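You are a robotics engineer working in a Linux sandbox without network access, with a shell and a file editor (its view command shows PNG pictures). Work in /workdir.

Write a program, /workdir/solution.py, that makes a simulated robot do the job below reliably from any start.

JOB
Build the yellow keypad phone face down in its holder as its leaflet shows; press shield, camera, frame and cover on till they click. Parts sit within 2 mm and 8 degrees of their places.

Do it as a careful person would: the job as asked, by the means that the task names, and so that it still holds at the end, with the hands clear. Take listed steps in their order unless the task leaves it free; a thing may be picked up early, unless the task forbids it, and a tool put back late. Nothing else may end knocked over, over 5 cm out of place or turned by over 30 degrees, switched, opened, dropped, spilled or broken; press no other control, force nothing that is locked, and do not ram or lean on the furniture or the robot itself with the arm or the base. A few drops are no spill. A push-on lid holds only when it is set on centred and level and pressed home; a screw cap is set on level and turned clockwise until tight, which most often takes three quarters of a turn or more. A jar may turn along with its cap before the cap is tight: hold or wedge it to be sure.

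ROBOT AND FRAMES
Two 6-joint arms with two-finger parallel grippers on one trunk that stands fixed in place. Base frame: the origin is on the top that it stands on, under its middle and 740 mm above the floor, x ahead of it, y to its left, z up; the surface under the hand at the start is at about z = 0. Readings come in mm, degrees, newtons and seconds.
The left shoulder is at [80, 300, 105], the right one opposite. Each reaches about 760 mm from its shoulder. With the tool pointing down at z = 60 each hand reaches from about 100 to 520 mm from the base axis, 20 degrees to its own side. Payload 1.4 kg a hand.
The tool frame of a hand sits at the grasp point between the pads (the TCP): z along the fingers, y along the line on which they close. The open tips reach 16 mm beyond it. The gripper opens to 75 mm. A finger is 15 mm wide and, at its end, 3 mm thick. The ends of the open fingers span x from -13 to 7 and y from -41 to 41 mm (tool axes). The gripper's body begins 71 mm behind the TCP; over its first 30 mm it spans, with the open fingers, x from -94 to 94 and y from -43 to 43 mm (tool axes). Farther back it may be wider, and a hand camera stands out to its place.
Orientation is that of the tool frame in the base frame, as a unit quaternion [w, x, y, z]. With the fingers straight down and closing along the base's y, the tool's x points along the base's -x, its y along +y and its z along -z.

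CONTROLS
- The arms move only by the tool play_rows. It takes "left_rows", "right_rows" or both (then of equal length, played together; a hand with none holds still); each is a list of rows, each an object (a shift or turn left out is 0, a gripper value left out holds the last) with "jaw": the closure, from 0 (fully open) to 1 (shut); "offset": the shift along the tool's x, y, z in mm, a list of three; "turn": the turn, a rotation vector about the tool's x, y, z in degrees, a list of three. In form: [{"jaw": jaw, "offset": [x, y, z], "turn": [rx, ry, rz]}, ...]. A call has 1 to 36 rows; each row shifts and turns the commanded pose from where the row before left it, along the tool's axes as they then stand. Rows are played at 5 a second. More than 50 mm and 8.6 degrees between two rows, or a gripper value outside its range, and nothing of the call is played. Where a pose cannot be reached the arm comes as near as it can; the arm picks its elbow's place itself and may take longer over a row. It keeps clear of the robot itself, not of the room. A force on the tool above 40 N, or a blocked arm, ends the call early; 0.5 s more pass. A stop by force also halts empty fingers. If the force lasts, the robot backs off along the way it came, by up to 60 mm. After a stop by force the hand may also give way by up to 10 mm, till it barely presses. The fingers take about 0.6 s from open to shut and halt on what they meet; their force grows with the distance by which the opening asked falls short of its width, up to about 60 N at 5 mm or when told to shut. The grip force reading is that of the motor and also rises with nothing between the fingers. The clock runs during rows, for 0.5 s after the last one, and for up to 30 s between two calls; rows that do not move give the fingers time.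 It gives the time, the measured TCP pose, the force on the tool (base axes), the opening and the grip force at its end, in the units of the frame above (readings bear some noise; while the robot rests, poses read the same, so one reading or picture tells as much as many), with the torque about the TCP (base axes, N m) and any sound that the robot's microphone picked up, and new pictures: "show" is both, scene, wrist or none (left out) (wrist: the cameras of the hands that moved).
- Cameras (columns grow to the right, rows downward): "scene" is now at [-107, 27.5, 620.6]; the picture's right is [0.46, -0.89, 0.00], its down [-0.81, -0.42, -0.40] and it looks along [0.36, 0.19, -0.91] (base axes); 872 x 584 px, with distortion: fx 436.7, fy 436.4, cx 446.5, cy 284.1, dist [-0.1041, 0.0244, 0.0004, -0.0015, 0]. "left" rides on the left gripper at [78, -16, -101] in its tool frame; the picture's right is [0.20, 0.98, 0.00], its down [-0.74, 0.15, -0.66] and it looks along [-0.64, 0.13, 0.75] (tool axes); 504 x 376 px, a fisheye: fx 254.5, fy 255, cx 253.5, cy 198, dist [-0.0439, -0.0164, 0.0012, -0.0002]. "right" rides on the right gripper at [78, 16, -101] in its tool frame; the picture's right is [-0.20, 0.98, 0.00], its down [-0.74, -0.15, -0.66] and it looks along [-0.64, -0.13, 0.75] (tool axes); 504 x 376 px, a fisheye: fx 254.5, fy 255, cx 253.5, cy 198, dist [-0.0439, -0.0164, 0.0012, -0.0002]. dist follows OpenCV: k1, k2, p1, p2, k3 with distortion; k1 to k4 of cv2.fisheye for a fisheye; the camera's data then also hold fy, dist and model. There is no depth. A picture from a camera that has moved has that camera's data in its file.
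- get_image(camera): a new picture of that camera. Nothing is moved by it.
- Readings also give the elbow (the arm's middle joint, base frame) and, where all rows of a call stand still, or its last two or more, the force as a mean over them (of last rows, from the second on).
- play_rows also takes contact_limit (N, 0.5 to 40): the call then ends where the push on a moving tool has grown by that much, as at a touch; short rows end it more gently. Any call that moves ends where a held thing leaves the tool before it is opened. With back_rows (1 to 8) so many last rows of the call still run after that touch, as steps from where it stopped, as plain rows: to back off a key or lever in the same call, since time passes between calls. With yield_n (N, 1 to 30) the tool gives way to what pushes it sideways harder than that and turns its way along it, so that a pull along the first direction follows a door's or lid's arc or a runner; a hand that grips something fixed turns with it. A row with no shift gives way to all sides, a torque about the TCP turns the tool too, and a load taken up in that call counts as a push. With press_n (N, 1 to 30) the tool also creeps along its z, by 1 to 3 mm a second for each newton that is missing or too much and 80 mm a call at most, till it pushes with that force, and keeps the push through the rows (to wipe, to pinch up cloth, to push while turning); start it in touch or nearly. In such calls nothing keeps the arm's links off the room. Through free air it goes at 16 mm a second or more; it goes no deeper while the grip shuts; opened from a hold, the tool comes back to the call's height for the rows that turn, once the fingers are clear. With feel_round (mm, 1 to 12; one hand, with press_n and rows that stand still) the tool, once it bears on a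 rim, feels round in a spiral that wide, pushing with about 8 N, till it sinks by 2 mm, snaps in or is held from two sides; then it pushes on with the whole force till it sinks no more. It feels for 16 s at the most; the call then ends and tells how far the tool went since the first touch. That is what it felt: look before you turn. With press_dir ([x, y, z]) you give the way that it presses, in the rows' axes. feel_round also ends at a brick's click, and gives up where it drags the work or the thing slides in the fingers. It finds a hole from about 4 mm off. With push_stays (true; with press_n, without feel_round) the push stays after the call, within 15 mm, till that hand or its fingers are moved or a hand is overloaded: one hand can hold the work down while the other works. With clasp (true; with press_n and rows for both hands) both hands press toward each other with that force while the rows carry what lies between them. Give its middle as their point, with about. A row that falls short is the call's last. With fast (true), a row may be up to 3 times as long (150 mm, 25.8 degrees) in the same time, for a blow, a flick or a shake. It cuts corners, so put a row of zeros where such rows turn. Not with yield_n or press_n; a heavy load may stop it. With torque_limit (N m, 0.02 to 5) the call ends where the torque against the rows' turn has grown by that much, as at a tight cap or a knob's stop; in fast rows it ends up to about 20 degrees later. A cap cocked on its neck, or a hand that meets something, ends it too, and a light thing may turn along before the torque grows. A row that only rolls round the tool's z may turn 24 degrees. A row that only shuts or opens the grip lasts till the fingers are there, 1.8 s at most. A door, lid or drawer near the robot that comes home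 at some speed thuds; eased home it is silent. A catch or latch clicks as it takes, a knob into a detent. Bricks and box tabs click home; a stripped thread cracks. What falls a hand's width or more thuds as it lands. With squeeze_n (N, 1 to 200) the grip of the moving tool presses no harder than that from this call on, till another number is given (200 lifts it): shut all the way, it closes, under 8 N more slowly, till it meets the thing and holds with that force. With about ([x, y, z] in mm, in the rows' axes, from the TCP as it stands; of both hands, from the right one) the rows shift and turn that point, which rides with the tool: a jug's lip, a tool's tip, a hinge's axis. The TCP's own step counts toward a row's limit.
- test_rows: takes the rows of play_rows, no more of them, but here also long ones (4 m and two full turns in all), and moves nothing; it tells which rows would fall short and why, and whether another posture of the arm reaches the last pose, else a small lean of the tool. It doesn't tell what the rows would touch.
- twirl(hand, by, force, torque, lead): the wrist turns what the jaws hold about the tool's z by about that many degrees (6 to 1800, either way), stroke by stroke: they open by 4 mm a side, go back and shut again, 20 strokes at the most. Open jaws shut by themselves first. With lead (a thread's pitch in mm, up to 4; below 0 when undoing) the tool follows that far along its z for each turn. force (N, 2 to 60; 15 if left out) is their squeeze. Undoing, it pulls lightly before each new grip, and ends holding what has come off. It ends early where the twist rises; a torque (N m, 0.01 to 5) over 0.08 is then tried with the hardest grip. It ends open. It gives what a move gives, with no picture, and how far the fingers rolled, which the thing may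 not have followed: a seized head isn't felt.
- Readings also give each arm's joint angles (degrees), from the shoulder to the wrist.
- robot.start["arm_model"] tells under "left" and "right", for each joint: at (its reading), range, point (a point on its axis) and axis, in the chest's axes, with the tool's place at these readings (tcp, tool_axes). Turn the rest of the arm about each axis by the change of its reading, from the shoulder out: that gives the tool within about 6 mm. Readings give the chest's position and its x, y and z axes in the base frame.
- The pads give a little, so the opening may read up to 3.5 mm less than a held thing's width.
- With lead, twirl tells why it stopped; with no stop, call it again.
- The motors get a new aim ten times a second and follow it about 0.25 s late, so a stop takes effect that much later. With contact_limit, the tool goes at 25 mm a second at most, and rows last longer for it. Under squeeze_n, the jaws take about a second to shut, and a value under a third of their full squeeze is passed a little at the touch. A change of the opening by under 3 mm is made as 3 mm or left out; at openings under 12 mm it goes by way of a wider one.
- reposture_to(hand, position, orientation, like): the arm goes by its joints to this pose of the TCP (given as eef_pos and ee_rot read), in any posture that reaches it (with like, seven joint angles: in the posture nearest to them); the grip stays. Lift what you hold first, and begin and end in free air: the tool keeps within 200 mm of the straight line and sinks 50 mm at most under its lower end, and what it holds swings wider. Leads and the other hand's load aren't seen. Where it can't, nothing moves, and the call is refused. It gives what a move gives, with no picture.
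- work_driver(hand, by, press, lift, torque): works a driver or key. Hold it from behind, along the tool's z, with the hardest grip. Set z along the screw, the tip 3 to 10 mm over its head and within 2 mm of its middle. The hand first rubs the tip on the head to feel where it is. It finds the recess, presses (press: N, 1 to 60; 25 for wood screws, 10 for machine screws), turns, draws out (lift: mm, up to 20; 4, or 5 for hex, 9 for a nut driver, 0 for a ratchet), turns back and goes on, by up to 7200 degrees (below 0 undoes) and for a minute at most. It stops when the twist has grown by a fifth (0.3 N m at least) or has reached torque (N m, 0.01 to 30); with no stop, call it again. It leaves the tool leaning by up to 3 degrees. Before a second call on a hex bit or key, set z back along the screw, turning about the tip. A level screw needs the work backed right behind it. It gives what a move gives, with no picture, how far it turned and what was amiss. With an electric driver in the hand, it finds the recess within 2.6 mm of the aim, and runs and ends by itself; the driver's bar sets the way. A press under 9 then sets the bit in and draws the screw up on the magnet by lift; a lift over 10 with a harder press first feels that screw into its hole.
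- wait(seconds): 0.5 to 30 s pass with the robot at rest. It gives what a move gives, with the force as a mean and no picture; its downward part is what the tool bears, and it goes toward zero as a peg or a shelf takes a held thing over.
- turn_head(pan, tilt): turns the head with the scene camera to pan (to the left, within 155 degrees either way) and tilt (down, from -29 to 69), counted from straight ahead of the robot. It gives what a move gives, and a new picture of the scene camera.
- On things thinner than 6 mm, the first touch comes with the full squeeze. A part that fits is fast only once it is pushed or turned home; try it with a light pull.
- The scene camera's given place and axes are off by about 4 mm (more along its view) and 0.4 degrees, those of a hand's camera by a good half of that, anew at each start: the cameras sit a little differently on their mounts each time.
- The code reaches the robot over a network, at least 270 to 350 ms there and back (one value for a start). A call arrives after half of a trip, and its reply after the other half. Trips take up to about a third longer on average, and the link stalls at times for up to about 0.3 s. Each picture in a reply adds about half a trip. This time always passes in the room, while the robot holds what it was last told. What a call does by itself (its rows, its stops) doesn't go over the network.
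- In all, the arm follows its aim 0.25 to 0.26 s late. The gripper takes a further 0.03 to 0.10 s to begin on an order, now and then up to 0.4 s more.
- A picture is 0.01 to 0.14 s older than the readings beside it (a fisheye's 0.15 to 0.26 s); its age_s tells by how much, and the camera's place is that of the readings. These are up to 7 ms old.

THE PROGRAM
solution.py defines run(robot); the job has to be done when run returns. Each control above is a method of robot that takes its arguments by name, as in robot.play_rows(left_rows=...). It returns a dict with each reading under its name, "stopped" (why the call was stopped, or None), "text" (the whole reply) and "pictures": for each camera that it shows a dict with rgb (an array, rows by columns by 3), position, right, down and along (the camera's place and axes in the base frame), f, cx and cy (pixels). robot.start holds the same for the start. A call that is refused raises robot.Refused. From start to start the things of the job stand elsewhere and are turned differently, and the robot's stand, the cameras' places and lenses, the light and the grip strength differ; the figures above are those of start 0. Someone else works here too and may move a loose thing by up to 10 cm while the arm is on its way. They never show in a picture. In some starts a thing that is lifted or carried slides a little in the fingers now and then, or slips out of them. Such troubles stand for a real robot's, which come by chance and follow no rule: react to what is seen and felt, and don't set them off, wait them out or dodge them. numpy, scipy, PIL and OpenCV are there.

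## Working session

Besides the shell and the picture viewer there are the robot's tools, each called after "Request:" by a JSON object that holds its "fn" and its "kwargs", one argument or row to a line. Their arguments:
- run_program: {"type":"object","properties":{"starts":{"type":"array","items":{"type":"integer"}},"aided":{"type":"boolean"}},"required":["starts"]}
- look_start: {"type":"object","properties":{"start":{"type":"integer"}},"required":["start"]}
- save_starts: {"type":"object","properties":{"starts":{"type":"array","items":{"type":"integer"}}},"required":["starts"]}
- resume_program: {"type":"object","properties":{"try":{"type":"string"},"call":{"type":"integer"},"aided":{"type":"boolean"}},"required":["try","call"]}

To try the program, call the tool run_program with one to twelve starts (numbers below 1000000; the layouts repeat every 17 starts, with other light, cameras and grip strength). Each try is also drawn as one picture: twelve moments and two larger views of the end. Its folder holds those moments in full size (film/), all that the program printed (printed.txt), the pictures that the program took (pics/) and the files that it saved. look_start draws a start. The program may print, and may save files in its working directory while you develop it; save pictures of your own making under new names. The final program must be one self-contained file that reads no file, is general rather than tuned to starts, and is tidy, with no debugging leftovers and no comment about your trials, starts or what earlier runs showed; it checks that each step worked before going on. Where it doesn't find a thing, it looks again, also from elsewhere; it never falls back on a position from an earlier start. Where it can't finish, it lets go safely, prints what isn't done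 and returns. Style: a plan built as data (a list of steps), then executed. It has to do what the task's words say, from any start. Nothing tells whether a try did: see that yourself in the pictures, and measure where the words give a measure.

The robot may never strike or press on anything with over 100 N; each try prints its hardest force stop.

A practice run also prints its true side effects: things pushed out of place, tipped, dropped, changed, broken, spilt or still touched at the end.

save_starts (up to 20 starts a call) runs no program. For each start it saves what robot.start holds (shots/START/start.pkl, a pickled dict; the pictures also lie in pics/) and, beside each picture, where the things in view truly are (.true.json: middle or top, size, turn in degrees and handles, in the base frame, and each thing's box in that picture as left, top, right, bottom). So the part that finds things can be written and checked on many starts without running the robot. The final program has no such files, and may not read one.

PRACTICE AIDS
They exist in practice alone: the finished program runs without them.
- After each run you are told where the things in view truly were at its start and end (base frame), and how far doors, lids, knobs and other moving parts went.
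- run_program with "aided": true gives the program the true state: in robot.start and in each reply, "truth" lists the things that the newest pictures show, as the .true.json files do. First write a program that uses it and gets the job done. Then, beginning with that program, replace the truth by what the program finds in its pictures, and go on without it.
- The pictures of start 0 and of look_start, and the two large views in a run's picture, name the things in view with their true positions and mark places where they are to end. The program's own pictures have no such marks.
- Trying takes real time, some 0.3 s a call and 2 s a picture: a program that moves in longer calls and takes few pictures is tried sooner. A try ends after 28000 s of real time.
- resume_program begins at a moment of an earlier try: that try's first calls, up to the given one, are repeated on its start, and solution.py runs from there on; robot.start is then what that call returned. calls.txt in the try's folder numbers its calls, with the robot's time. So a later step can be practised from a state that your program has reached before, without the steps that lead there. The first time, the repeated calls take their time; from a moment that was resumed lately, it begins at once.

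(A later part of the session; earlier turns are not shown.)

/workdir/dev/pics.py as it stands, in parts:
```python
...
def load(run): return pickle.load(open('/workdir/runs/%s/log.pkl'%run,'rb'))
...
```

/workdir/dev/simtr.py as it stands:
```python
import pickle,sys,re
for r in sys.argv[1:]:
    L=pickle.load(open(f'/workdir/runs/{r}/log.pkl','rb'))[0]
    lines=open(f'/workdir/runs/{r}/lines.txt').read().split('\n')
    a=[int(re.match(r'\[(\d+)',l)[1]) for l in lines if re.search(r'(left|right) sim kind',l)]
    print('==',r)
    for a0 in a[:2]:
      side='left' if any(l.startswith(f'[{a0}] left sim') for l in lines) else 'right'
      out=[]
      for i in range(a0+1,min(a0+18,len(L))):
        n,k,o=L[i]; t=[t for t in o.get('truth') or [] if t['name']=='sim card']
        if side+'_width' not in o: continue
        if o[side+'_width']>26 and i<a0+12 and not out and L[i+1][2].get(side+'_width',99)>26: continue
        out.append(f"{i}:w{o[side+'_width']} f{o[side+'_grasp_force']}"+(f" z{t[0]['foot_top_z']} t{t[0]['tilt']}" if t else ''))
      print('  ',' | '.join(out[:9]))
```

Request:
{"fn": "run_program", "kwargs": {
  "starts": [30,32,33,36,41,46,35,42],
  "aided": true
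}}

```text
start 30: the program ran to its end; ended at 1360 s after 421 calls; force stops 0; side effects: none; picture: runs/034_start30/film.png
truly, at the start (base frame, mm): front shell middle [295.0, 268.0, 18.0], turned -86.0 degrees; rubber keypad middle [204.0, 52.0, 16.0], turned -86.0 degrees; display module middle [466.0, 289.0, 2.0], turned 165.0 degrees; blue earpiece middle [188.0, -27.0, 15.0], turned -86.0 degrees; circuit board middle [289.0, 353.0, 15.0], turned -86.0 degrees; torch lamp middle [290.0, 19.0, 8.0], turned -111.0 degrees; vibration motor middle [337.0, -17.0, 16.0], turned -86.0 degrees; ringer speaker middle [377.0, -14.0, 15.0], turned -86.0 degrees; sim card middle [415.0, -11.0, 13.0], turned -86.0 degrees; green battery middle [372.0, 63.0, 16.0], turned -86.0 degrees; shield can middle [406.0, -118.0, 2.0], turned 31.0 degrees; square camera middle [262.0, -22.0, 15.0], turned -86.0 degrees; inner frame middle [284.0, 439.0, 18.0], turned -86.0 degrees; battery cover middle [278.0, 525.0, 17.0], turned -86.0 degrees; screen bracket middle [425.0, -264.0, 9.0], turned -90.0 degrees; dimmer knob middle [365.0, -242.0, 9.0], turned -90.0 degrees
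truly, at the end (base frame, mm): front shell middle [345.0, 170.0, 27.0], turned -90.0 degrees; inner frame middle [345.0, 170.0, 31.0], turned -90.0 degrees; battery cover middle [345.0, 170.0, 35.0], turned -90.0 degrees; microscope base middle [330.0, -470.0, 20.0], turned -90.0 degrees; housing rack middle [286.0, 396.0, 7.0], turned -86.0 degrees; focus arm middle [296.0, -612.0, 20.0], turned -90.0 degrees; lamp bracket middle [297.0, -323.0, 10.0], turned -90.0 degrees; ring light middle [430.0, -612.0, 11.0], turned -90.0 degrees; spacer tube middle [305.0, -242.0, 23.0], turned -90.0 degrees; collar middle [240.0, -242.0, 6.0], turned -90.0 degrees; dimmer knob middle [365.0, -242.0, 9.0], turned -90.0 degrees; screen bracket middle [425.0, -264.0, 9.0], turned -90.0 degrees; microscope camera middle [245.0, -170.0, 21.0], turned -90.0 degrees; zoom lens middle [330.0, -172.0, 48.0], turned -90.0 degrees; microscope parts rack middle [352.0, -765.0, 11.0], turned -90.0 degrees; microscope leaflet middle [614.0, -450.0, 133.0], turned -90.0 degrees
calls 422 troubles 1

start 32: the program ran to its end; ended at 678 s after 253 calls; force stops 0; side effects: none; picture: runs/034_start32/film.png
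truly, at the start (base frame, mm): front shell middle [256.0, -31.0, 18.0], turned -93.0 degrees; rubber keypad middle [288.0, -230.0, 16.0], turned -91.0 degrees; display module middle [164.0, -205.0, 2.0], turned -173.0 degrees; blue earpiece middle [265.0, -307.0, 15.0], turned -91.0 degrees; circuit board middle [260.0, 55.0, 15.0], turned -93.0 degrees; vibration motor middle [415.0, -309.0, 16.0], turned -91.0 degrees; ringer speaker middle [455.0, -310.0, 15.0], turned -91.0 degrees; sim card middle [493.0, -311.0, 13.0], turned -91.0 degrees; green battery middle [456.0, -233.0, 16.0], turned -91.0 degrees; shield can middle [388.0, -77.0, 2.0], turned 13.0 degrees; square camera middle [340.0, -308.0, 15.0], turned -91.0 degrees; inner frame middle [265.0, 141.0, 18.0], turned -93.0 degrees; battery cover middle [269.0, 227.0, 17.0], turned -93.0 degrees; small parts rack middle [378.0, -267.0, 7.0], turned -91.0 degrees; sim tray packet middle [305.0, 375.0, 14.0], turned -15.0 degrees; clamp nut middle [315.0, -405.0, 12.0], turned -90.0 degrees
truly, at the end (base frame, mm): front shell middle [345.0, -130.0, 26.0], turned -90.0 degrees; rubber keypad middle [313.0, -130.0, 25.0], turned -90.0 degrees; display module middle [164.0, -205.0, 2.0], turned -173.0 degrees; blue earpiece middle [400.0, -130.0, 25.0], turned -90.0 degrees; circuit board middle [260.0, 55.0, 15.0], turned -93.0 degrees; torch lamp middle [510.0, -398.0, 2.0], turned -10.0 degrees; vibration motor middle [415.0, -309.0, 16.0], turned -91.0 degrees; ringer speaker middle [455.0, -310.0, 15.0], turned -91.0 degrees; sim card middle [493.0, -310.0, 13.0], turned -91.0 degrees; green battery middle [456.0, -233.0, 16.0], turned -91.0 degrees; shield can middle [388.0, -77.0, 2.0],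 turned 13.0 degrees; square camera middle [340.0, -308.0, 15.0], turned -91.0 degrees; inner frame middle [265.0, 141.0, 18.0], turned -93.0 degrees; battery cover middle [269.0, 227.0, 17.0], turned -93.0 degrees; microscope camera middle [245.0, -470.0, 21.0], turned -90.0 degrees; zoom lens middle [330.0, -472.0, 48.0], turned -90.0 degrees
Stopped: the display is nowhere to be seen. Not done: fit display, check shell earpiece keypad display, fit board, fit camera, press camera, fit shield, press shield, fit motor, fit lamp, fit sim, fit speaker, check motor lamp sim speaker, fit frame, press frame motor lamp sim speaker, fit battery, fit cover, press cover, check shell
calls 254 troubles 2

start 33: the program ran to its end; ended at 2006 s after 520 calls; force stops 0; side effects: none; picture: runs/034_start33/film.png
truly, at the start (base frame, mm): front shell middle [367.0, 93.0, 18.0], turned -94.0 degrees; rubber keypad middle [275.0, -130.0, 16.0], turned -90.0 degrees; display module middle [390.0, -301.0, 2.0], turned 111.0 degrees; blue earpiece middle [253.0, -207.0, 15.0], turned -90.0 degrees; circuit board middle [374.0, 179.0, 15.0], turned -94.0 degrees; torch lamp middle [288.0, 29.0, 2.0], turned -23.0 degrees; vibration motor middle [403.0, -207.0, 16.0], turned -90.0 degrees; ringer speaker middle [443.0, -207.0, 15.0], turned -90.0 degrees; sim card middle [481.0, -207.0, 13.0], turned -90.0 degrees; green battery middle [443.0, -130.0, 16.0], turned -90.0 degrees; shield can middle [226.0, 48.0, 2.0], turned 112.0 degrees; square camera middle [328.0, -207.0, 15.0], turned -90.0 degrees; inner frame middle [381.0, 264.0, 18.0], turned -94.0 degrees; battery cover middle [387.0, 350.0, 17.0], turned -94.0 degrees; zoom lens middle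 [330.0, -372.0, 48.0], turned -90.0 degrees; housing rack middle [377.0, 221.0, 7.0], turned -94.0 degrees
truly, at the end (base frame, mm): front shell middle [345.0, -30.0, 27.0], turned -90.0 degrees; circuit board middle [345.0, -30.0, 29.0], turned -90.0 degrees; torch lamp middle [398.0, -13.0, 31.0], turned 0.0 degrees; vibration motor middle [378.0, -14.0, 31.0], turned -90.0 degrees; ringer speaker middle [442.0, -207.0, 15.0], turned -89.0 degrees; sim card middle [333.0, -30.0, 30.0], turned -90.0 degrees; green battery middle [443.0, -130.0, 16.0], turned -90.0 degrees; shield can middle [378.0, -37.0, 31.0], turned 90.0 degrees; square camera middle [398.0, -30.0, 31.0], turned -90.0 degrees; inner frame middle [381.0, 264.0, 18.0], turned -94.0 degrees; battery cover middle [387.0, 350.0, 17.0], turned -94.0 degrees; collar middle [240.0, -442.0, 6.0], turned -90.0 degrees; spacer tube middle [305.0, -442.0, 23.0], turned -90.0 degrees; sim tray packet middle [305.0, 475.0, 14.0], turned -15.0 degrees; lamp bracket middle [297.0, -523.0, 10.0], turned -90.0 degrees; microscope camera middle [245.0, -370.0, 21.0], turned -90.0 degrees
Stopped: the sim does not go into its seat. Not done: fit sim, fit speaker, check motor lamp sim speaker, fit frame, press frame motor lamp sim speaker, fit battery, fit cover, press cover, check shell
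calls 521 troubles 15

start 36: the program ran to its end; ended at 1515 s after 463 calls; force stops 0; side effects: none; picture: runs/034_start36/film.png
truly, at the start (base frame, mm): front shell middle [331.0, 293.0, 18.0], turned -77.0 degrees; rubber keypad middle [275.0, 70.0, 16.0], turned -90.0 degrees; display module middle [500.0, -19.0, 10.0], turned 174.0 degrees; blue earpiece middle [253.0, -7.0, 15.0], turned -90.0 degrees; circuit board middle [311.0, 377.0, 15.0], turned -77.0 degrees; torch lamp middle [512.0, 253.0, 2.0], turned -177.0 degrees; vibration motor middle [403.0, -7.0, 16.0], turned -90.0 degrees; ringer speaker middle [443.0, -7.0, 15.0], turned -90.0 degrees; sim card middle [482.0, -7.0, 16.0], turned -90.0 degrees; green battery middle [443.0, 70.0, 16.0], turned -90.0 degrees; shield can middle [118.0, 17.0, 2.0], turned -123.0 degrees; square camera middle [328.0, -7.0, 15.0], turned -90.0 degrees; inner frame middle [292.0, 461.0, 18.0], turned -77.0 degrees; battery cover middle [272.0, 544.0, 17.0], turned -77.0 degrees; screen bracket middle [425.0, -264.0, 9.0], turned -90.0 degrees; dimmer knob middle [365.0, -242.0, 9.0], turned -90.0 degrees
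truly, at the end (base frame, mm): front shell middle [345.0, 170.0, 27.0], turned -90.0 degrees; inner frame middle [345.0, 170.0, 31.0], turned -90.0 degrees; battery cover middle [345.0, 170.0, 35.0], turned -90.0 degrees; microscope base middle [330.0, -470.0, 20.0], turned -90.0 degrees; housing rack middle [301.0, 419.0, 7.0], turned -77.0 degrees; focus arm middle [296.0, -612.0, 20.0], turned -90.0 degrees; lamp bracket middle [297.0, -323.0, 10.0], turned -90.0 degrees; ring light middle [430.0, -612.0, 11.0], turned -90.0 degrees; spacer tube middle [305.0, -242.0, 23.0], turned -90.0 degrees; collar middle [240.0, -242.0, 6.0], turned -90.0 degrees; dimmer knob middle [365.0, -242.0, 9.0], turned -90.0 degrees; screen bracket middle [425.0, -264.0, 9.0], turned -90.0 degrees; microscope camera middle [245.0, -170.0, 21.0], turned -90.0 degrees; zoom lens middle [330.0, -172.0, 48.0], turned -90.0 degrees; microscope parts rack middle [352.0, -765.0, 11.0], turned -90.0 degrees; microscope leaflet middle [614.0, -450.0, 133.0], turned -90.0 degrees
calls 464 troubles 1

start 41: the program ran to its end; ended at 1486 s after 508 calls; force stops 0; side effects: none; picture: runs/034_start41/film.png
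truly, at the start (base frame, mm): front shell middle [302.0, 115.0, 18.0], turned -70.0 degrees; rubber keypad middle [275.0, -130.0, 16.0], turned -90.0 degrees; display module middle [180.0, -50.0, 2.0], turned 91.0 degrees; blue earpiece middle [253.0, -207.0, 15.0], turned -90.0 degrees; circuit board middle [273.0, 196.0, 15.0], turned -70.0 degrees; torch lamp middle [446.0, 8.0, 2.0], turned -40.0 degrees; vibration motor middle [403.0, -207.0, 16.0], turned -90.0 degrees; ringer speaker middle [443.0, -207.0, 15.0], turned -90.0 degrees; sim card middle [481.0, -207.0, 13.0], turned -90.0 degrees; green battery middle [443.0, -130.0, 16.0], turned -90.0 degrees; shield can middle [496.0, 28.0, 2.0], turned 4.0 degrees; square camera middle [328.0, -207.0, 15.0], turned -90.0 degrees; inner frame middle [244.0, 277.0, 18.0], turned -70.0 degrees; battery cover middle [215.0, 358.0, 17.0], turned -70.0 degrees; zoom lens middle [330.0, -372.0, 48.0], turned -90.0 degrees; clamp nut middle [315.0, -305.0, 12.0], turned -90.0 degrees
truly, at the end (base frame, mm): front shell middle [345.0, -30.0, 27.0], turned -90.0 degrees; inner frame middle [345.0, -30.0, 31.0], turned -90.0 degrees; battery cover middle [345.0, -30.0, 35.0], turned -90.0 degrees; collar middle [240.0, -442.0, 6.0], turned -90.0 degrees; spacer tube middle [305.0, -442.0, 23.0], turned -90.0 degrees; sim tray packet middle [305.0, 475.0, 14.0], turned -15.0 degrees; microscope camera middle [245.0, -370.0, 21.0], turned -90.0 degrees; lamp bracket middle [297.0, -523.0, 10.0], turned -90.0 degrees; zoom lens middle [330.0, -372.0, 48.0], turned -90.0 degrees; dimmer knob middle [365.0, -442.0, 9.0], turned -90.0 degrees; adapter ring middle [240.0, -298.0, 12.0], turned -90.0 degrees; clamp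 nut middle [315.0, -305.0, 12.0], turned -90.0 degrees; screen bracket middle [425.0, -464.0, 9.0], turned -90.0 degrees; microscope base middle [330.0, -670.0, 20.0], turned -90.0 degrees; housing rack middle [258.0, 237.0, 7.0], turned -70.0 degrees; solder paste middle [535.0, -365.0, 20.0], turned -90.0 degrees
calls 509 troubles 0

start 46: the program ran to its end; ended at 1522 s after 482 calls; force stops 0; side effects: none; picture: runs/034_start46/film.png
truly, at the start (base frame, mm): front shell middle [248.0, -8.0, 18.0], turned -87.0 degrees; rubber keypad middle [275.0, -230.0, 16.0], turned -90.0 degrees; display module middle [414.0, -402.0, 2.0], turned 174.0 degrees; blue earpiece middle [253.0, -307.0, 15.0], turned -90.0 degrees; circuit board middle [244.0, 77.0, 15.0], turned -87.0 degrees; torch lamp middle [169.0, -113.0, 2.0], turned 22.0 degrees; vibration motor middle [403.0, -307.0, 16.0], turned -90.0 degrees; ringer speaker middle [443.0, -307.0, 15.0], turned -90.0 degrees; sim card middle [481.0, -307.0, 13.0], turned -90.0 degrees; green battery middle [443.0, -230.0, 16.0], turned -90.0 degrees; shield can middle [445.0, -92.0, 2.0], turned -63.0 degrees; square camera middle [328.0, -307.0, 15.0], turned -90.0 degrees; inner frame middle [239.0, 163.0, 18.0], turned -87.0 degrees; battery cover middle [235.0, 249.0, 17.0], turned -87.0 degrees; small parts rack middle [365.0, -265.0, 7.0], turned -90.0 degrees; sim tray packet middle [305.0, 375.0, 14.0], turned -15.0 degrees
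truly, at the end (base frame, mm): front shell middle [345.0, -130.0, 27.0], turned -90.0 degrees; circuit board middle [344.0, -130.0, 29.0], turned -90.0 degrees; green battery middle [336.0, -131.0, 34.0], turned -90.0 degrees; inner frame middle [345.0, -130.0, 31.0], turned -90.0 degrees; battery cover middle [345.0, -130.0, 35.0], turned -90.0 degrees; microscope camera middle [245.0, -470.0, 21.0], turned -90.0 degrees; zoom lens middle [330.0, -472.0, 48.0], turned -90.0 degrees; collar middle [240.0, -542.0, 6.0], turned -90.0 degrees; spacer tube middle [305.0, -542.0, 23.0], turned -90.0 degrees; adapter ring middle [240.0, -398.0, 12.0], turned -90.0 degrees; clamp nut middle [315.0, -405.0, 12.0], turned -90.0 degrees; sim tray packet middle [305.0, 375.0, 14.0], turned -15.0 degrees; dimmer knob middle [365.0, -542.0, 9.0], turned -90.0 degrees; lamp bracket middle [297.0, -623.0, 10.0], turned -90.0 degrees; screen bracket middle [425.0, -564.0, 9.0], turned -90.0 degrees; small parts rack middle [365.0, -265.0, 7.0], turned -90.0 degrees
calls 483 troubles 1

start 35: the program ran to its end; ended at 1460 s after 487 calls; force stops 0; side effects: none; picture: runs/034_start35/film.png
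truly, at the start (base frame, mm): front shell middle [387.0, 94.0, 18.0], turned -84.0 degrees; rubber keypad middle [184.0, -143.0, 16.0], turned -94.0 degrees; display module middle [455.0, -30.0, 6.0], turned -140.0 degrees; blue earpiece middle [156.0, -218.0, 15.0], turned -94.0 degrees; circuit board middle [378.0, 179.0, 15.0], turned -84.0 degrees; torch lamp middle [347.0, -212.0, 8.0], turned -12.0 degrees; vibration motor middle [306.0, -228.0, 16.0], turned -94.0 degrees; ringer speaker middle [346.0, -231.0, 15.0], turned -94.0 degrees; sim card middle [384.0, -233.0, 13.0], turned -94.0 degrees; green battery middle [351.0, -154.0, 16.0], turned -94.0 degrees; shield can middle [230.0, 27.0, 2.0], turned 141.0 degrees; square camera middle [231.0, -223.0, 15.0], turned -94.0 degrees; inner frame middle [369.0, 265.0, 18.0], turned -84.0 degrees; battery cover middle [361.0, 351.0, 17.0], turned -84.0 degrees; zoom lens middle [330.0, -372.0, 48.0], turned -90.0 degrees; housing rack middle [374.0, 222.0, 7.0], turned -84.0 degrees
truly, at the end (base frame, mm): front shell middle [345.0, -30.0, 27.0], turned -90.0 degrees; inner frame middle [345.0, -30.0, 31.0], turned -90.0 degrees; battery cover middle [345.0, -30.0, 35.0], turned -90.0 degrees; collar middle [240.0, -442.0, 6.0], turned -90.0 degrees; spacer tube middle [305.0, -442.0, 23.0], turned -90.0 degrees; sim tray packet middle [305.0, 475.0, 14.0], turned -15.0 degrees; microscope camera middle [245.0, -370.0, 21.0], turned -90.0 degrees; lamp bracket middle [297.0, -523.0, 10.0], turned -90.0 degrees; zoom lens middle [330.0, -372.0, 48.0], turned -90.0 degrees; dimmer knob middle [365.0, -442.0, 9.0], turned -90.0 degrees; adapter ring middle [240.0, -298.0, 12.0], turned -90.0 degrees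; clamp nut middle [315.0, -305.0, 12.0], turned -90.0 degrees; screen bracket middle [425.0, -464.0, 9.0], turned -90.0 degrees; microscope base middle [330.0, -670.0, 20.0], turned -90.0 degrees; housing rack middle [374.0, 222.0, 7.0], turned -84.0 degrees; small parts rack middle [271.0, -184.0, 7.0], turned -94.0 degrees
calls 488 troubles 1

start 42: the program ran to its end; ended at 1473 s after 489 calls; force stops 0; side effects: none; picture: runs/034_start42/film.png
truly, at the start (base frame, mm): front shell middle [259.0, -18.0, 18.0], turned -79.0 degrees; rubber keypad middle [290.0, -231.0, 16.0], turned -98.0 degrees; display module middle [374.0, -263.0, 14.0], turned 117.0 degrees; blue earpiece middle [258.0, -304.0, 15.0], turned -98.0 degrees; circuit board middle [242.0, 66.0, 15.0], turned -79.0 degrees; torch lamp middle [489.0, -120.0, 2.0], turned -32.0 degrees; vibration motor middle [406.0, -324.0, 16.0], turned -98.0 degrees; ringer speaker middle [446.0, -330.0, 15.0], turned -98.0 degrees; sim card middle [484.0, -335.0, 13.0], turned -98.0 degrees; green battery middle [456.0, -254.0, 16.0], turned -98.0 degrees; shield can middle [471.0, -354.0, 11.0], turned 1.0 degrees; square camera middle [332.0, -314.0, 15.0], turned -98.0 degrees; inner frame middle [225.0, 151.0, 18.0], turned -79.0 degrees; battery cover middle [208.0, 235.0, 17.0], turned -79.0 degrees; small parts rack middle [374.0, -278.0, 7.0], turned -98.0 degrees; sim tray packet middle [305.0, 375.0, 14.0], turned -15.0 degrees
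truly, at the end (base frame, mm): front shell middle [345.0, -130.0, 27.0], turned -90.0 degrees; circuit board middle [344.0, -130.0, 29.0], turned -90.0 degrees; green battery middle [336.0, -131.0, 34.0], turned -90.0 degrees; inner frame middle [345.0, -130.0, 31.0], turned -90.0 degrees; battery cover middle [345.0, -130.0, 35.0], turned -90.0 degrees; microscope camera middle [245.0, -470.0, 21.0], turned -90.0 degrees; zoom lens middle [330.0, -472.0, 48.0], turned -90.0 degrees; collar middle [240.0, -542.0, 6.0], turned -90.0 degrees; spacer tube middle [305.0, -542.0, 23.0], turned -90.0 degrees; adapter ring middle [240.0, -398.0, 12.0], turned -90.0 degrees; clamp nut middle [315.0, -405.0, 12.0], turned -90.0 degrees; sim tray packet middle [305.0, 375.0, 14.0], turned -15.0 degrees; dimmer knob middle [365.0, -542.0, 9.0], turned -90.0 degrees; lamp bracket middle [297.0, -623.0, 10.0], turned -90.0 degrees; screen bracket middle [425.0, -564.0, 9.0], turned -90.0 degrees; small parts rack middle [374.0, -278.0, 7.0], turned -98.0 degrees
calls 490 troubles 1
```

```bash
cd /workdir/runs; for s in 30 32 33 36 41 46 35 42; do echo == $s; grep -E "TROUBLE|END" 034_start$s/lines.txt | cut -c1-120 | head -8; done; echo; awk '/===== fit display/,0' 034_start32/lines.txt | grep -v "   see" | cut -c1-200 | head -70
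```

```text
== 30
[25] TROUBLE None
[419] TROUBLE None
[421] END cpu 375.85 wall in calls 1932.74 all 2431.45
== 32
[27] TROUBLE None
[173] TROUBLE the right arm stopped short: out of reach
[249] TROUBLE None
[253] END cpu 157.12 wall in calls 1032.36 all 1254.43
== 33
[123] TROUBLE the display is not where it was
[138] TROUBLE the right arm stopped short: stopped in row 12 (right hand): the held thing left the tool; the commanded p
[385] TROUBLE no hand can take the sim
[396] TROUBLE no hand can take the sim
[407] TROUBLE no hand can take the sim
[418] TROUBLE no hand can take the sim
[429] TROUBLE no hand can take the sim
[440] TROUBLE no hand can take the sim
== 36
[20] TROUBLE None
[461] TROUBLE None
[463] END cpu 437.58 wall in calls 2245.86 all 2805.56
== 41
[506] TROUBLE None
[508] END cpu 364.41 wall in calls 2171.03 all 2650.60
== 46
[29] TROUBLE None
[480] TROUBLE None
[482] END cpu 416.31 wall in calls 2072.18 all 2623.63
== 35
[81] TROUBLE the right arm stopped short: stopped in row 12 (right hand): the held thing left the tool; the commanded po
[485] TROUBLE None
[487] END cpu 364.19 wall in calls 2183.93 all 2666.60
== 42
[27] TROUBLE None
[487] TROUBLE None
[489] END cpu 385.11 wall in calls 2094.97 all 2618.77

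[163] ===== fit display
[164]  scout [ 160.   -101.36    0.  ] 0 display [('play', 0.49, [165.0, -206.0, -2.0]), ('play', 0.41, [166.0, -206.0, -4.0])]
[164]  scout [ 160.   -101.36    0.  ] 0 shield [('ield', 0.13, [160.0, -190.0, -1.0]), ('ield', 0.08, [254.0, -212.0, 3.0])]
[164]  scout [ 160.   -101.36    0.  ] 0 lamp [('lamp', 0.04, [177.0, -183.0, 2.0]), ('lamp', 0.03, [146.0, -187.0, 3.0])]
[167]  confirm display 0.69 [ 164.87 -205.99   -0.71   -1.69    0.66 -172.42] 1.20 3 [[164.0, -205.0, 2.0], [0.0, 4.0], -173.0, 0]
[173] TROUBLE the right arm stopped short: out of reach
[176]  scout [ 310.   -101.36    0.  ] 0 display [('play', 0.11, [301.0, -146.0, 2.0]), ('play', 0.04, [318.0, -129.0, 21.0])]
[176]  scout [ 310.   -101.36    0.  ] 0 display [('play', 0.13, [369.0, -140.0, 16.0]), ('play', 0.09, [405.0, -135.0, 26.0])]
[176]  scout [ 310.   -101.36    0.  ] 0 shield [('ield', 0.55, [387.0, -79.0, 2.0]), ('ield', 0.02, [323.0, -142.0, 21.0])]
[176]  scout [ 310.   -101.36    0.  ] 0 shield [('ield', 0.09, [315.0, -73.0, 29.0]), ('ield', -0.0, [301.0, -124.0, 22.0])]
[176]  scout [ 310.   -101.36    0.  ] 0 lamp [('lamp', 0.02, [287.0, -128.0, 23.0]), ('lamp', 0.0, [286.0, -155.0, 2.0])]
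[176]  scout [ 310.   -101.36    0.  ] 0 lamp [('lamp', -0.1, [282.0, -105.0, 27.0]), ('lamp', -0.15, [295.0, -104.0, 26.0])]
[177]  scout [ 460.   -101.36    0.  ] 0 display [('play', 0.06, [556.0, -105.0, 5.0]), ('play', 0.06, [556.0, -211.0, 6.0])]
[177]  scout [ 460.   -101.36    0.  ] 0 display [('play', 0.03, [405.0, -135.0, 26.0]), ('play', 0.02, [404.0, -138.0, 36.0])]
[177]  scout [ 460.   -101.36    0.  ] 0 shield [('ield', 0.23, [556.0, -163.0, 3.0]), ('ield', 0.09, [430.0, -135.0, 3.0])]
[177]  scout [ 460.   -101.36    0.  ] 0 shield [('ield', 0.03, [376.0, -137.0, 28.0]), ('ield', 0.02, [386.0, -174.0, 25.0])]
[177]  scout [ 460.   -101.36    0.  ] 0 lamp [('lamp', 0.1, [401.0, -133.0, 28.0]), ('lamp', 0.05, [428.0, -133.0, 3.0])]
[177]  scout [ 460.   -101.36    0.  ] 0 lamp [('lamp', 0.09, [402.0, -132.0, 26.0]), ('lamp', 0.08, [400.0, -121.0, 27.0])]
[178]  scout [ 460.   -251.36    0.  ] 0 display [('play', 0.52, [370.0, -225.0, 13.0]), ('play', 0.13, [374.0, -225.0, 2.0])]
[178]  scout [ 460.   -251.36    0.  ] 0 display [('play', 0.0, [414.0, -189.0, 29.0]), ('play', 0.0, [391.0, -195.0, 27.0])]
[178]  scout [ 460.   -251.36    0.  ] 0 shield [('ield', 0.29, [461.0, -306.0, 1.0]), ('ield', 0.15, [451.0, -310.0, 14.0])]
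[178]  scout [ 460.   -251.36    0.  ] 0 shield [('ield', 0.0, [415.0, -197.0, 28.0]), ('ield', 0.0, [402.0, -200.0, 27.0])]
[178]  scout [ 460.   -251.36    0.  ] 0 lamp [('lamp', 0.16, [458.0, -310.0, 17.0]), ('lamp', 0.02, [471.0, -309.0, 1.0])]
[178]  scout [ 460.   -251.36    0.  ] 0 lamp [('lamp', 0.0, [415.0, -201.0, 26.0]), ('lamp', 0.0, [416.0, -145.0, 26.0])]
[181]  confirm display 0.02 [ 369.78 -230.4    19.62  -32.4    33.28  165.04] 31.35 3 [[164.0, -205.0, 2.0], [0.0, 4.0], -173.0, 0]
[194]  scout [267.14 182.09   0.  ] 75 display [('play', 0.37, [255.0, 141.0, 6.0]), ('play', 0.35, [254.0, 142.0, 10.0])]
[194]  scout [267.14 182.09   0.  ] 75 shield [('ield', 0.1, [319.0, 181.0, 7.0]), ('ield', 0.04, [315.0, 95.0, 6.0])]
[194]  scout [267.14 182.09   0.  ] 75 lamp [('lamp', 0.09, [195.0, 262.0, 6.0]), ('lamp', 0.01, [197.0, 264.0, 2.0])]
[195]  scout [267.14 182.09   0.  ] -75 display [('play', 0.18, [256.0, 139.0, 10.0]), ('play', 0.14, [252.0, 144.0, 15.0])]
[195]  scout [267.14 182.09   0.  ] -75 shield [('ield', 0.07, [281.0, 94.0, 9.0]), ('ield', 0.06, [207.0, 95.0, 2.0])]
[195]  scout [267.14 182.09   0.  ] -75 lamp [('lamp', 0.05, [214.0, 190.0, 7.0]), ('lamp', 0.02, [213.0, 189.0, 3.0])]
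[249] TROUBLE None
[253] END cpu 157.12 wall in calls 1032.36 all 1254.43
```

```bash
cd /workdir/runs; awk '/===== fit sim/,0' 034_start33/lines.txt | grep -v "   see" | cut -c1-200 | head -40; cd ../dev; python simtr.py 034_start33 034_start30 034_start36 034_start41 034_start46 034_start35 034_start42
```

```text
[339] ===== fit sim
[339] right sim kind (0, 90, 0) hold [ 0.    0.89 -1.29  7.85 -7.85 89.75] open 37 clear 4.24 to board [  0.  -10.    1.1   0.    0.    0. ] tip 0.00 cost 30.23
[344]   pick err [ 0.14 -0.81 -0.23  0.15  0.37 -0.17]
[350]   in hand [ 0.35  0.02 -0.1  -0.09  0.71  0.12] 24.20
[351]   in hand [ 0.45  0.04 -0.19 -0.17  0.67  0.24] 24.20
[355]   lined [-1.2   0.88  9.86  0.93  0.62 -0.27] 2
[356]   down  [-0.84  0.26  3.78  0.2   0.11 -0.37] [-0.84  0.26] True [-2.4, -1.2, 3.0] [[334.0, -29.0, 34.0], [34.0, 35.0], -90.0, 2]
[363]   lined [-1.17  1.28 10.25  0.94  0.76 -0.37] 6
[364]   down  [-0.72  0.55  3.59  0.07  0.02 -0.47] [-0.72  0.55] True [-1.8, -2.7, 3.0] [[334.0, -29.0, 34.0], [34.0, 35.0], -90.0, 2]
[373]   lined [-0.55  1.92 10.35  0.73  0.61 -0.53] 7
[374]   down  [-0.54  1.23  3.76 -0.01 -0.06 -0.53] [-0.54  1.23] True [-2.1, -1.8, 3.3] [[335.0, -30.0, 35.0], [34.0, 35.0], -90.0, 2]
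[378]   lined [-1.65  0.31 12.2   0.46  0.93 -0.49] 3
[379]   down  [-0.51 -0.52  3.76 -0.5  -0.05 -0.53] [-0.51 -0.52] True [-1.4, -1.7, 3.1] [[333.0, -30.0, 34.0], [34.0, 35.0], -90.0, 2]
[385] RESULT sim [-0.08 -1.48  0.34 -3.66  1.28  0.43] misfit 1.78 3 [[333.0, -30.0, 30.0], [29.0, 31.0], -90.0, 6]
[385] TROUBLE no hand can take the sim
[387]  scout [333.21 -29.19   0.  ] 0 sim [('sim', 0.86, [333.0, -29.0, 29.0]), ('sim', 0.53, [334.0, -14.0, 25.0])]
[387]  scout [333.21 -29.19   0.  ] 0 sim [('sim', 0.86, [333.0, -29.0, 30.0]), ('sim', 0.84, [332.0, -30.0, 33.0])]
[390]  confirm sim 0.88 [333.33 -29.12  29.76  -2.68   4.92 -89.3 ] 5.05 3 [[333.0, -30.0, 30.0], [29.0, 31.0], -90.0, 6]
[393]  confirm sim 0.85 [333.23 -29.29  30.09  -3.24   4.92 -89.23] 5.31 3 [[333.0, -30.0, 30.0], [29.0, 31.0], -90.0, 6]
[393]  FOUND sim holder [333.16 -29.28  29.67  -0.06   0.11 -89.3 ] [[333.0, -30.0, 30.0], [29.0, 31.0], -90.0, 6]
[396] RESULT sim [-0.07 -1.48  0.34 -3.82  1.43  0.52] misfit 1.76 3 [[333.0, -30.0, 30.0], [29.0, 31.0], -90.0, 6]
[396] TROUBLE no hand can take the sim
[398]  scout [333.27 -29.24   0.  ] 0 sim [('sim', 0.85, [334.0, -29.0, 29.0]), ('sim', 0.49, [335.0, -14.0, 24.0])]
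[398]  scout [333.27 -29.24   0.  ] 0 sim [('sim', 0.85, [334.0, -29.0, 29.0]), ('sim', 0.83, [332.0, -30.0, 32.0])]
[401]  confirm sim 0.87 [333.35 -29.14  29.59  -3.38   4.37 -89.6 ] 4.98 3 [[333.0, -30.0, 30.0], [29.0, 31.0], -90.0, 6]
[404]  confirm sim 0.86 [333.26 -29.3   29.97  -3.17   5.37 -89.19] 5.62 3 [[333.0, -30.0, 30.0], [29.0, 31.0], -90.0, 6]
[404]  FOUND sim holder [333.21 -29.29  29.67  -0.06   0.12 -89.27] [[333.0, -30.0, 30.0], [29.0, 31.0], -90.0, 6]
[407] RESULT sim [-0.09 -1.45  0.33 -3.88  1.88  0.63] misfit 1.70 3 [[333.0, -30.0, 30.0], [29.0, 31.0], -90.0, 6]
[407] TROUBLE no hand can take the sim
[409]  scout [333.37 -29.24   0.  ] 0 sim [('sim', 0.88, [334.0, -29.0, 29.0]), ('sim', 0.42, [377.0, -36.0, 35.0])]
[409]  scout [333.37 -29.24   0.  ] 0 sim [('sim', 0.88, [334.0, -29.0, 29.0]), ('sim', 0.85, [332.0, -30.0, 33.0])]
[412]  confirm sim 0.88 [333.53 -29.25  29.53  -2.49   3.67 -89.57] 4.00 3 [[333.0, -30.0, 30.0], [29.0, 31.0], -90.0, 6]
[415]  confirm sim 0.85 [333.28 -29.33  29.96  -3.14   4.83 -89.12] 5.20 3 [[333.0, -30.0, 30.0], [29.0, 31.0], -90.0, 6]
[415]  FOUND sim holder [333.24 -29.32  29.68  -0.06   0.11 -89.18] [[333.0, -30.0, 30.0], [29.0, 31.0], -90.0, 6]
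[418] RESULT sim [-0.03 -1.51  0.52 -3.59  1.73  0.63] misfit 1.82 3 [[333.0, -30.0, 30.0], [29.0, 31.0], -90.0, 6]
[418] TROUBLE no hand can take the sim
[420]  scout [333.32 -29.3    0.  ] 0 sim [('sim', 0.88, [334.0, -29.0, 28.0]), ('sim', 0.48, [334.0, -13.0, 24.0])]
[420]  scout [333.32 -29.3    0.  ] 0 sim [('sim', 0.86, [334.0, -29.0, 28.0]), ('sim', 0.84, [333.0, -30.0, 31.0])]
[423]  confirm sim 0.87 [333.53 -29.15  29.44  -2.25   4.02 -89.65] 4.15 3 [[333.0, -30.0, 30.0], [29.0, 31.0], -90.0, 6]
[426]  confirm sim 0.85 [333.37 -29.3   29.77  -2.27   4.82 -89.33] 4.80 3 [[333.0, -30.0, 30.0], [29.0, 31.0], -90.0, 6]
== 034_start33
   345:w28.6 f0.2 z[13.0, 14.0] t0 | 346:w25.5 f0.0 z[13.0, 14.0] t0 | 347:w28.6 f0.0 z[13.0, 14.0] t0 | 348:w25.5 f0.2 z[13.0, 14.0] t0 | 349:w24.2 f14.4 z[13.0, 15.0] t3 | 350:w24.2 f14.3 z[33.0, 35.0] t3 | 351:w24.2 f15.3 z[46.0, 48.0] t2 | 352:w24.2 f14.7 z[45.0, 47.0] t4 | 353:w24.2 f14.8 z[38.0, 40.0] t3
== 034_start30
   294:w27.4 f0.1 z[13.0, 14.0] t0 | 295:w18.2 f0.1 z[13.0, 14.0] t0 | 296:w15.6 f0.0 z[13.0, 14.0] t0 | 297:w18.2 f0.1 z[13.0, 14.0] t0 | 298:w15.6 f0.1 z[13.0, 14.0] t0 | 299:w14.4 f10.6 z[13.0, 14.0] t0 | 300:w14.4 f9.6 z[32.0, 33.0] t1 | 301:w14.4 f10.4 z[45.0, 46.0] t1 | 302:w14.4 f10.1 z[44.0, 46.0] t3
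== 034_start36
   295:w27.4 f0.1 z[13.0, 14.0] t0 | 296:w18.5 f0.1 z[13.0, 14.0] t0 | 297:w15.5 f0.0 z[13.0, 14.0] t0 | 298:w18.5 f0.1 z[13.0, 14.0] t0 | 299:w15.5 f0.0 z[13.0, 14.0] t0 | 300:w14.5 f12.0 z[13.0, 14.0] t1 | 301:w14.5 f12.2 z[38.0, 40.0] t3 | 302:w14.5 f11.8 z[47.0, 48.0] t1 | 303:w14.5 f12.0 z[46.0, 48.0] t3
== 034_start41
   354:w29.1 f0.1 z[13.0, 14.0] t0 | 355:w24.9 f0.1 z[13.0, 15.0] t3 | 356:w27.9 f0.1 z[13.0, 14.0] t0 | 357:w24.9 f0.0 z[13.0, 14.0] t0 | 358:w24.3 f12.1 z[13.0, 14.0] t0 | 359:w24.3 f12.2 z[30.0, 31.0] t1 | 360:w24.3 f12.0 z[46.0, 47.0] t1 | 361:w24.3 f12.4 z[45.0, 47.0] t2 | 362:w24.3 f12.0 z[39.0, 41.0] t1
== 034_start46
   301:w29.1 f0.1 z[13.0, 14.0] t0 | 302:w24.9 f0.0 z[13.0, 16.0] t5 | 303:w27.9 f0.0 z[13.0, 14.0] t0 | 304:w24.9 f0.1 z[13.0, 14.0] t0 | 305:w24.3 f11.8 z[13.0, 14.0] t0 | 306:w24.3 f12.5 z[31.0, 32.0] t1 | 307:w24.3 f11.8 z[49.0, 50.0] t1 | 308:w24.3 f11.5 z[47.0, 49.0] t2 | 309:w24.3 f11.5 z[39.0, 41.0] t1
== 034_start35
   372:w28.9 f0.1 z[13.0, 14.0] t0 | 373:w24.8 f0.2 z[13.0, 16.0] t7 | 374:w28.9 f0.0 z[13.0, 14.0] t0 | 375:w25.0 f0.3 z[13.0, 14.0] t1 | 376:w24.5 f9.4 z[13.0, 14.0] t1 | 377:w24.5 f10.0 z[33.0, 34.0] t1 | 378:w24.5 f10.1 z[52.0, 53.0] t1 | 379:w24.5 f9.4 z[45.0, 47.0] t3 | 380:w24.5 f10.0 z[40.0, 42.0] t1
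== 034_start42
   312:w26.5 f0.0 z[13.0, 14.0] t0 | 313:w18.5 f0.0 z[13.0, 14.0] t0 | 314:w15.6 f0.0 z[13.0, 14.0] t0 | 315:w18.5 f0.2 z[13.0, 14.0] t0 | 316:w15.6 f0.0 z[13.0, 14.0] t0 | 317:w14.3 f10.4 z[13.0, 15.0] t4 | 318:w14.3 f9.7 z[29.0, 31.0] t5 | 319:w14.3 f10.7 z[45.0, 47.0] t4 | 320:w14.3 f9.5 z[43.0, 45.0] t2
```

```bash
cd /workdir/dev; cat > ct.py <<'EOF'
import pickle,sys,numpy as np
np.set_printoptions(precision=1,suppress=True,linewidth=200)
L=pickle.load(open(f'/workdir/runs/{sys.argv[1]}/log.pkl','rb'))[0]
for i in range(int(sys.argv[2]),min(int(sys.argv[3]),len(L))):
    n,k,o=L[i]; side='left' if 'left_rows' in k else 'right'
    t=[l for l in o['text'].split('\n') if not l.startswith(('left_','right_','time','chest','head','truth'))]
    print(i,n,side,len(k.get(side+'_rows',[])),o.get(side+'_eef_pos'),o.get(side+'_joint angles'),' '.join(t)[:int(sys.argv[4]) if len(sys.argv)>4 else 260])
EOF
python ct.py 034_start32 163 202 330; cat src/d_chain.py
```

```text
163 play_rows right 16 [339.1, -146.5, 76.5] [34.9, 17.1, 0.0, 96.0, 65.8, 92.0, -39.3] right joints allow a turn about the tool's z of: [160.0, -80.0]
164 play_rows right 12 [165.3, -98.0, 133.3] [63.7, -0.3, 0.0, 103.0, 77.1, 91.8, 0.2] right joints allow a turn about the tool's z of: [120.0, -120.0]
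165 play_rows right 9 [171.4, -202.6, 132.3] [42.9, -18.3, 0.0, 118.1, 79.5, 91.8, 0.5] right joints allow a turn about the tool's z of: [130.0, -130.0]
166 play_rows right 10 [160.5, -175.6, 131.9] [42.8, -18.5, 0.0, 118.2, 79.4, 91.8, 40.1] right joints allow a turn about the tool's z of: [80.0, -180.0]
167 play_rows right 16 [198.2, -215.8, 133.4] [43.2, -18.1, 0.0, 118.0, 79.4, 91.8, -39.3] right joints allow a turn about the tool's z of: [180.0, -80.0]
168 test_rows right 3 None None every row is in reach
169 play_rows right 13 [170.4, -205.1, 64.4] [42.5, -17.5, 0.0, 133.1, 63.9, 91.8, 0.9] right joints allow a turn about the tool's z of: [110.0, 0.0]
170 test_rows right 3 None None every row is in reach
171 play_rows right 10 [159.7, -177.2, 64.2] [42.3, -17.7, 0.0, 133.1, 63.9, 91.7, 40.7] right joints allow a turn about the tool's z of: [70.0, -170.0]
172 test_rows right 4 None None every row is in reach
173 play_rows right 16 [170.6, -205.4, 64.7] [42.6, -17.6, 0.0, 133.1, 63.9, 91.9, 0.6] right hand out of reach, approached as far as the arm can: row 7 (row 7: the arm would meet the robot's body; short by 4.0 mm and 5.0 degrees) right joints allow a turn about the tool's z of: [110.0, 0.0]
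174 play_rows right 14 [159.2, -178.2, 62.9] [42.6, -17.3, 0.0, 133.2, 63.8, 91.8, 39.3] right joints allow a turn about the tool's z of: [70.0, -170.0]
175 play_rows right 17 [166.9, -151.2, 69.8] [42.7, -18.0, 0.0, 132.0, 65.7, 92.1, 78.7] right joints allow a turn about the tool's z of: [30.0, -220.0]
176 play_rows right 21 [330.4, -186.9, 131.6] [20.6, 13.0, 0.0, 88.4, 78.0, 91.8, 21.7] right joints allow a turn about the tool's z of: [100.0, -150.0]
177 play_rows right 15 [423.8, -275.9, 134.4] [3.4, 20.9, 0.0, 76.7, 72.6, 93.6, 17.0] right joints allow a turn about the tool's z of: [100.0, -140.0]
178 play_rows right 8 [345.4, -389.8, 125.7] [-18.2, 11.3, 0.0, 91.3, 73.1, 92.4, 13.9] right joints allow a turn about the tool's z of: [110.0, -140.0]
179 play_rows right 17 [298.4, -315.3, 127.8] [-6.2, 2.8, 0.0, 101.3, 77.0, 90.8, 16.9] right joints allow a turn about the tool's z of: [100.0, -140.0]
180 play_rows right 15 [221.7, -341.5, 125.8] [-28.8, -19.5, 0.0, 120.6, 80.7, 90.0, 70.2] right joints allow a turn about the tool's z of: [40.0, -210.0]
181 play_rows right 16 [172.1, -372.2, 126.7] [-29.1, -19.5, 0.0, 120.6, 80.7, 90.0, -11.3] right joints allow a turn about the tool's z of: [130.0, -100.0]
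182 play_rows right 15 [115.2, -361.1, 125.3] [-43.1, -31.8, 0.0, 127.5, 85.6, 89.7, -10.1] right hand out of reach, approached as far as the arm can: row 3 (row 3: the arm would meet the robot's body; short by 13.0 mm and 4.0 degrees) right joints allow a turn about the tool's z of: [0.0, 0.0]
183 play_rows right 21 [111.0, -361.1, 125.6] [-44.7, -32.4, 0.0, 127.7, 86.0, 89.9, -10.6] right hand out of reach, approached as far as the arm can: row 1 (row 1: the arm would meet the robot's body; short by 31.0 mm and 5.0 degrees) right joints allow a turn about the tool's z of: [0.0, 0.0]
184 play_rows right 16 [108.7, -362.4, 125.2] [-46.0, -32.8, 0.0, 128.0, 85.9, 89.8, -11.6] right hand out of reach, approached as far as the arm can: row 1 (row 1: the arm would meet the robot's body; short by 16.0 mm and 6.0 degrees) right joints allow a turn about the tool's z of: [0.0, 0.0]
185 play_rows right 14 [108.7, -362.3, 125.1] [-46.0, -32.8, 0.0, 128.0, 85.9, 89.8, -11.6] right hand out of reach, approached as far as the arm can: row 1 (row 1: the arm would meet the robot's body; short by 22.0 mm and 4.0 degrees) right joints allow a turn about the tool's z of: [0.0, 0.0]
186 play_rows right 22 [108.6, -362.3, 125.1] [-46.0, -32.8, 0.0, 128.0, 85.9, 89.8, -11.6] right hand out of reach, approached as far as the arm can: row 1 (row 1: the arm would meet the robot's body; short by 34.0 mm and 2.0 degrees) right joints allow a turn about the tool's z of: [0.0, 0.0]
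187 play_rows right 36 [108.6, -362.3, 125.0] [-46.0, -32.8, 0.0, 128.0, 85.9, 89.8, -11.6] right hand out of reach, approached as far as the arm can: row 1 (row 1: the arm would meet the robot's body; short by 33.0 mm and 2.0 degrees) right joints allow a turn about the tool's z of: [0.0, 0.0]
188 play_rows right 31 [108.5, -362.3, 125.0] [-46.0, -32.8, 0.0, 128.0, 85.9, 89.8, -11.6] right hand out of reach, approached as far as the arm can: row 1 (row 1: the arm would meet the robot's body; short by 38.0 mm and 3.0 degrees) right joints allow a turn about the tool's z of: [0.0, 0.0]
189 play_rows right 14 [108.5, -362.2, 125.0] [-46.0, -32.8, 0.0, 128.0, 85.9, 89.8, -11.6] right hand out of reach, approached as far as the arm can: row 1 (row 1: joint 4 at its end (1 is at the shoulder); short by 36.0 mm and 5.0 degrees) right joints allow a turn about the tool's z of: [0.0, 0.0]
190 play_rows right 23 [108.5, -362.2, 124.9] [-46.0, -32.8, 0.0, 128.1, 85.9, 89.8, -11.6] right hand out of reach, approached as far as the arm can: row 1 (row 1: joint 4 at its end (1 is at the shoulder); short by 36.0 mm and 5.0 degrees) right joints allow a turn about the tool's z of: [0.0, 0.0]
191 play_rows right 36 [108.4, -362.2, 124.9] [-46.0, -32.8, 0.0, 128.1, 85.9, 89.8, -11.6] right hand out of reach, approached as far as the arm can: row 1 (row 1: the arm would meet the robot's body; short by 32.0 mm and 7.0 degrees) right joints allow a turn about the tool's z of: [0.0, 0.0]
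192 play_rows right 36 [108.4, -362.1, 124.9] [-46.1, -32.8, 0.0, 128.1, 85.9, 89.8, -11.6] right hand out of reach, approached as far as the arm can: row 1 (row 1: the arm would meet the robot's body; short by 31.0 mm and 7.0 degrees) right joints allow a turn about the tool's z of: [0.0, 0.0]
193 play_rows right 21 [-41.0, -690.3, 150.4] [-105.4, 20.5, 0.0, 74.3, 68.1, 77.2, -45.0] right joints allow a turn about the tool's z of: [170.0, -70.0]
194 play_rows left 15 [267.2, 180.5, 131.8] [18.9, -5.1, 0.0, 108.2, 75.4, 87.6, 62.5] left joints allow a turn about the tool's z of: [200.0, -50.0]
195 play_rows left 26 [265.0, 178.3, 128.7] [38.5, -4.7, 0.0, 107.8, 76.4, 87.1, -67.7] left joints allow a turn about the tool's z of: [50.0, -200.0]
196 play_rows left 27 [236.5, 483.5, 167.4] [-47.2, -17.6, 0.0, 110.9, 60.5, 87.4, -3.8] left joints allow a turn about the tool's z of: [120.0, -130.0]
197 play_rows right 36 [-100.9, -764.1, 149.7] [-109.6, 52.1, 0.0, 22.2, 88.3, 78.0, -45.1] right hand out of reach, approached as far as the arm can: row 4 (row 4: joint 4 at its end (1 is at the shoulder); short by 11.0 mm and 1.0 degrees) right joints allow a turn about the tool's z of: [0.0, -70.0]
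198 play_rows right 36 [-283.6, -569.0, 51.8] [-147.5, 33.9, 0.0, 77.6, 54.4, 70.4, -18.6] right hand out of reach, approached as far as the arm can: row 12 (row 12: joint 1 at its end (1 is at the shoulder); short by 14.0 mm and 2.0 degrees) right joints allow a turn about the tool's z of: [0.0, -100.0]
199 play_rows right 36 [-283.3, -568.8, 51.4] [-147.5, 33.9, 0.0, 77.6, 54.4, 70.4, -18.6] right hand out of reach, approached as far as the arm can: row 1 (row 1: joint 1 at its end (1 is at the shoulder); short by 35.0 mm and 4.0 degrees) right joints allow a turn about the tool's z of: [0.0, -100.0]
200 play_rows right 36 [-283.3, -569.1, 51.4] [-147.5, 33.9, 0.0, 77.6, 54.3, 70.4, -18.2] right hand out of reach, approached as far as the arm can: row 1 (row 1: joint 1 at its end (1 is at the shoulder); short by 34.0 mm and 7.0 degrees) right joints allow a turn about the tool's z of: [0.0, -100.0]
201 play_rows right 36 [-283.4, -569.0, 51.4] [-147.6, 34.0, 0.0, 77.6, 54.3, 70.4, -18.2] right hand out of reach, approached as far as the arm can: row 1 (row 1: joint 1 at its end (1 is at the shoulder); short by 33.0 mm and 2.0 degrees) right joints allow a turn about the tool's z of: [0.0, -100.0]
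# ---------------------------------------------------------------- kinematics

# The hand's frame lies between the finger ends: z up the fingers, y along their closing, x away from the camera.
HAND = pose((0, 0, 17.8), np.diag([-1.0, 1.0, -1.0]))


def hand_pose(tips, yaw, pitch=0.0):
    """The hand with its finger ends at a point, turned by yaw and pointing away from the camera by pitch."""
    return pose(tips, turn("z", yaw) @ turn("y", -pitch))


class Chain:
    """Forward and inverse kinematics of one arm."""

    def __init__(self, start, side):
        model = start["arm_model"][side]
        chest = pose(start["chest position"], upright(start["chest axes"]))
        self.joints = [index for index, axis in enumerate(model["axis"]) if any(axis)]
        self.rest = np.array(model["at"])[self.joints]
        self.limits = np.array(model["range"])[self.joints]
        self.points = carry(chest, np.array(model["point"])[self.joints])
        axes = np.array(model["axis"])[self.joints] @ chest[:3, :3].T
        self.axes = axes / np.linalg.norm(axes, axis=1, keepdims=True)
        self.home = chest @ pose(model["tcp"], upright(model["tool_axes"])) @ HAND

    def forward(self, angles):
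        """The hand's pose, and each joint's axis and a point on it."""
        link, axes, points = np.eye(4), [], []
        for axis, point, angle in zip(self.axes, self.points, angles - self.rest):
            axes.append(link[:3, :3] @ axis)
            points.append(carry(link, point))
            spin = turn(axis, angle)
            link = link @ pose(point - spin @ point, spin)
        return link @ self.home, np.array(axes), np.array(points)

    def hand(self, angles):
        return self.forward(angles)[0]

    def jacobian(self, angles, frame=np.eye(4)):
        """The small step, in its own axes, that a frame fixed to the hand takes for a degree of each joint."""
        hand, axes, points = self.forward(angles)
        place = hand @ frame
        shifts = np.cross(axes, place[:3, 3] - points) * np.pi / 180
        return np.vstack([(shifts @ place[:3, :3]).T, (axes @ place[:3, :3]).T])

    def solve(self, goal, angles=None):
        """Joint angles for a pose of the hand whatever their limits, or None."""
        if angles is None:
            bearing = np.degrees(np.arctan2(*(goal[:2, 3] - self.points[0, :2])[::-1]))
            swing = (bearing - yaw_of(self.home)) * self.axes[0, 2]
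            roll = wrap(yaw_of(goal) - bearing) * self.axes[-1, 2]
            angles = self.rest + (swing, 0, 20, -20, 0, roll)
        weights = np.array([1, 1, 1, 3, 3, 3])
        for _ in range(25):
            error = step_of(inv(self.hand(angles)) @ goal) * weights
            if np.abs(error).max() < 0.02:
                return angles
            slope = self.jacobian(angles) * weights[:, None]
            change = np.linalg.solve(slope.T @ slope + 0.02 * np.eye(6), slope.T @ error)
            angles = angles + change * min(1, 25 / np.abs(change).max())
        return None

    def room(self, angles):
        """Degrees left to the nearest end of a joint."""
        return -99.0 if angles is None else np.minimum(angles - self.limits[:, 0], self.limits[:, 1] - angles).min()
```

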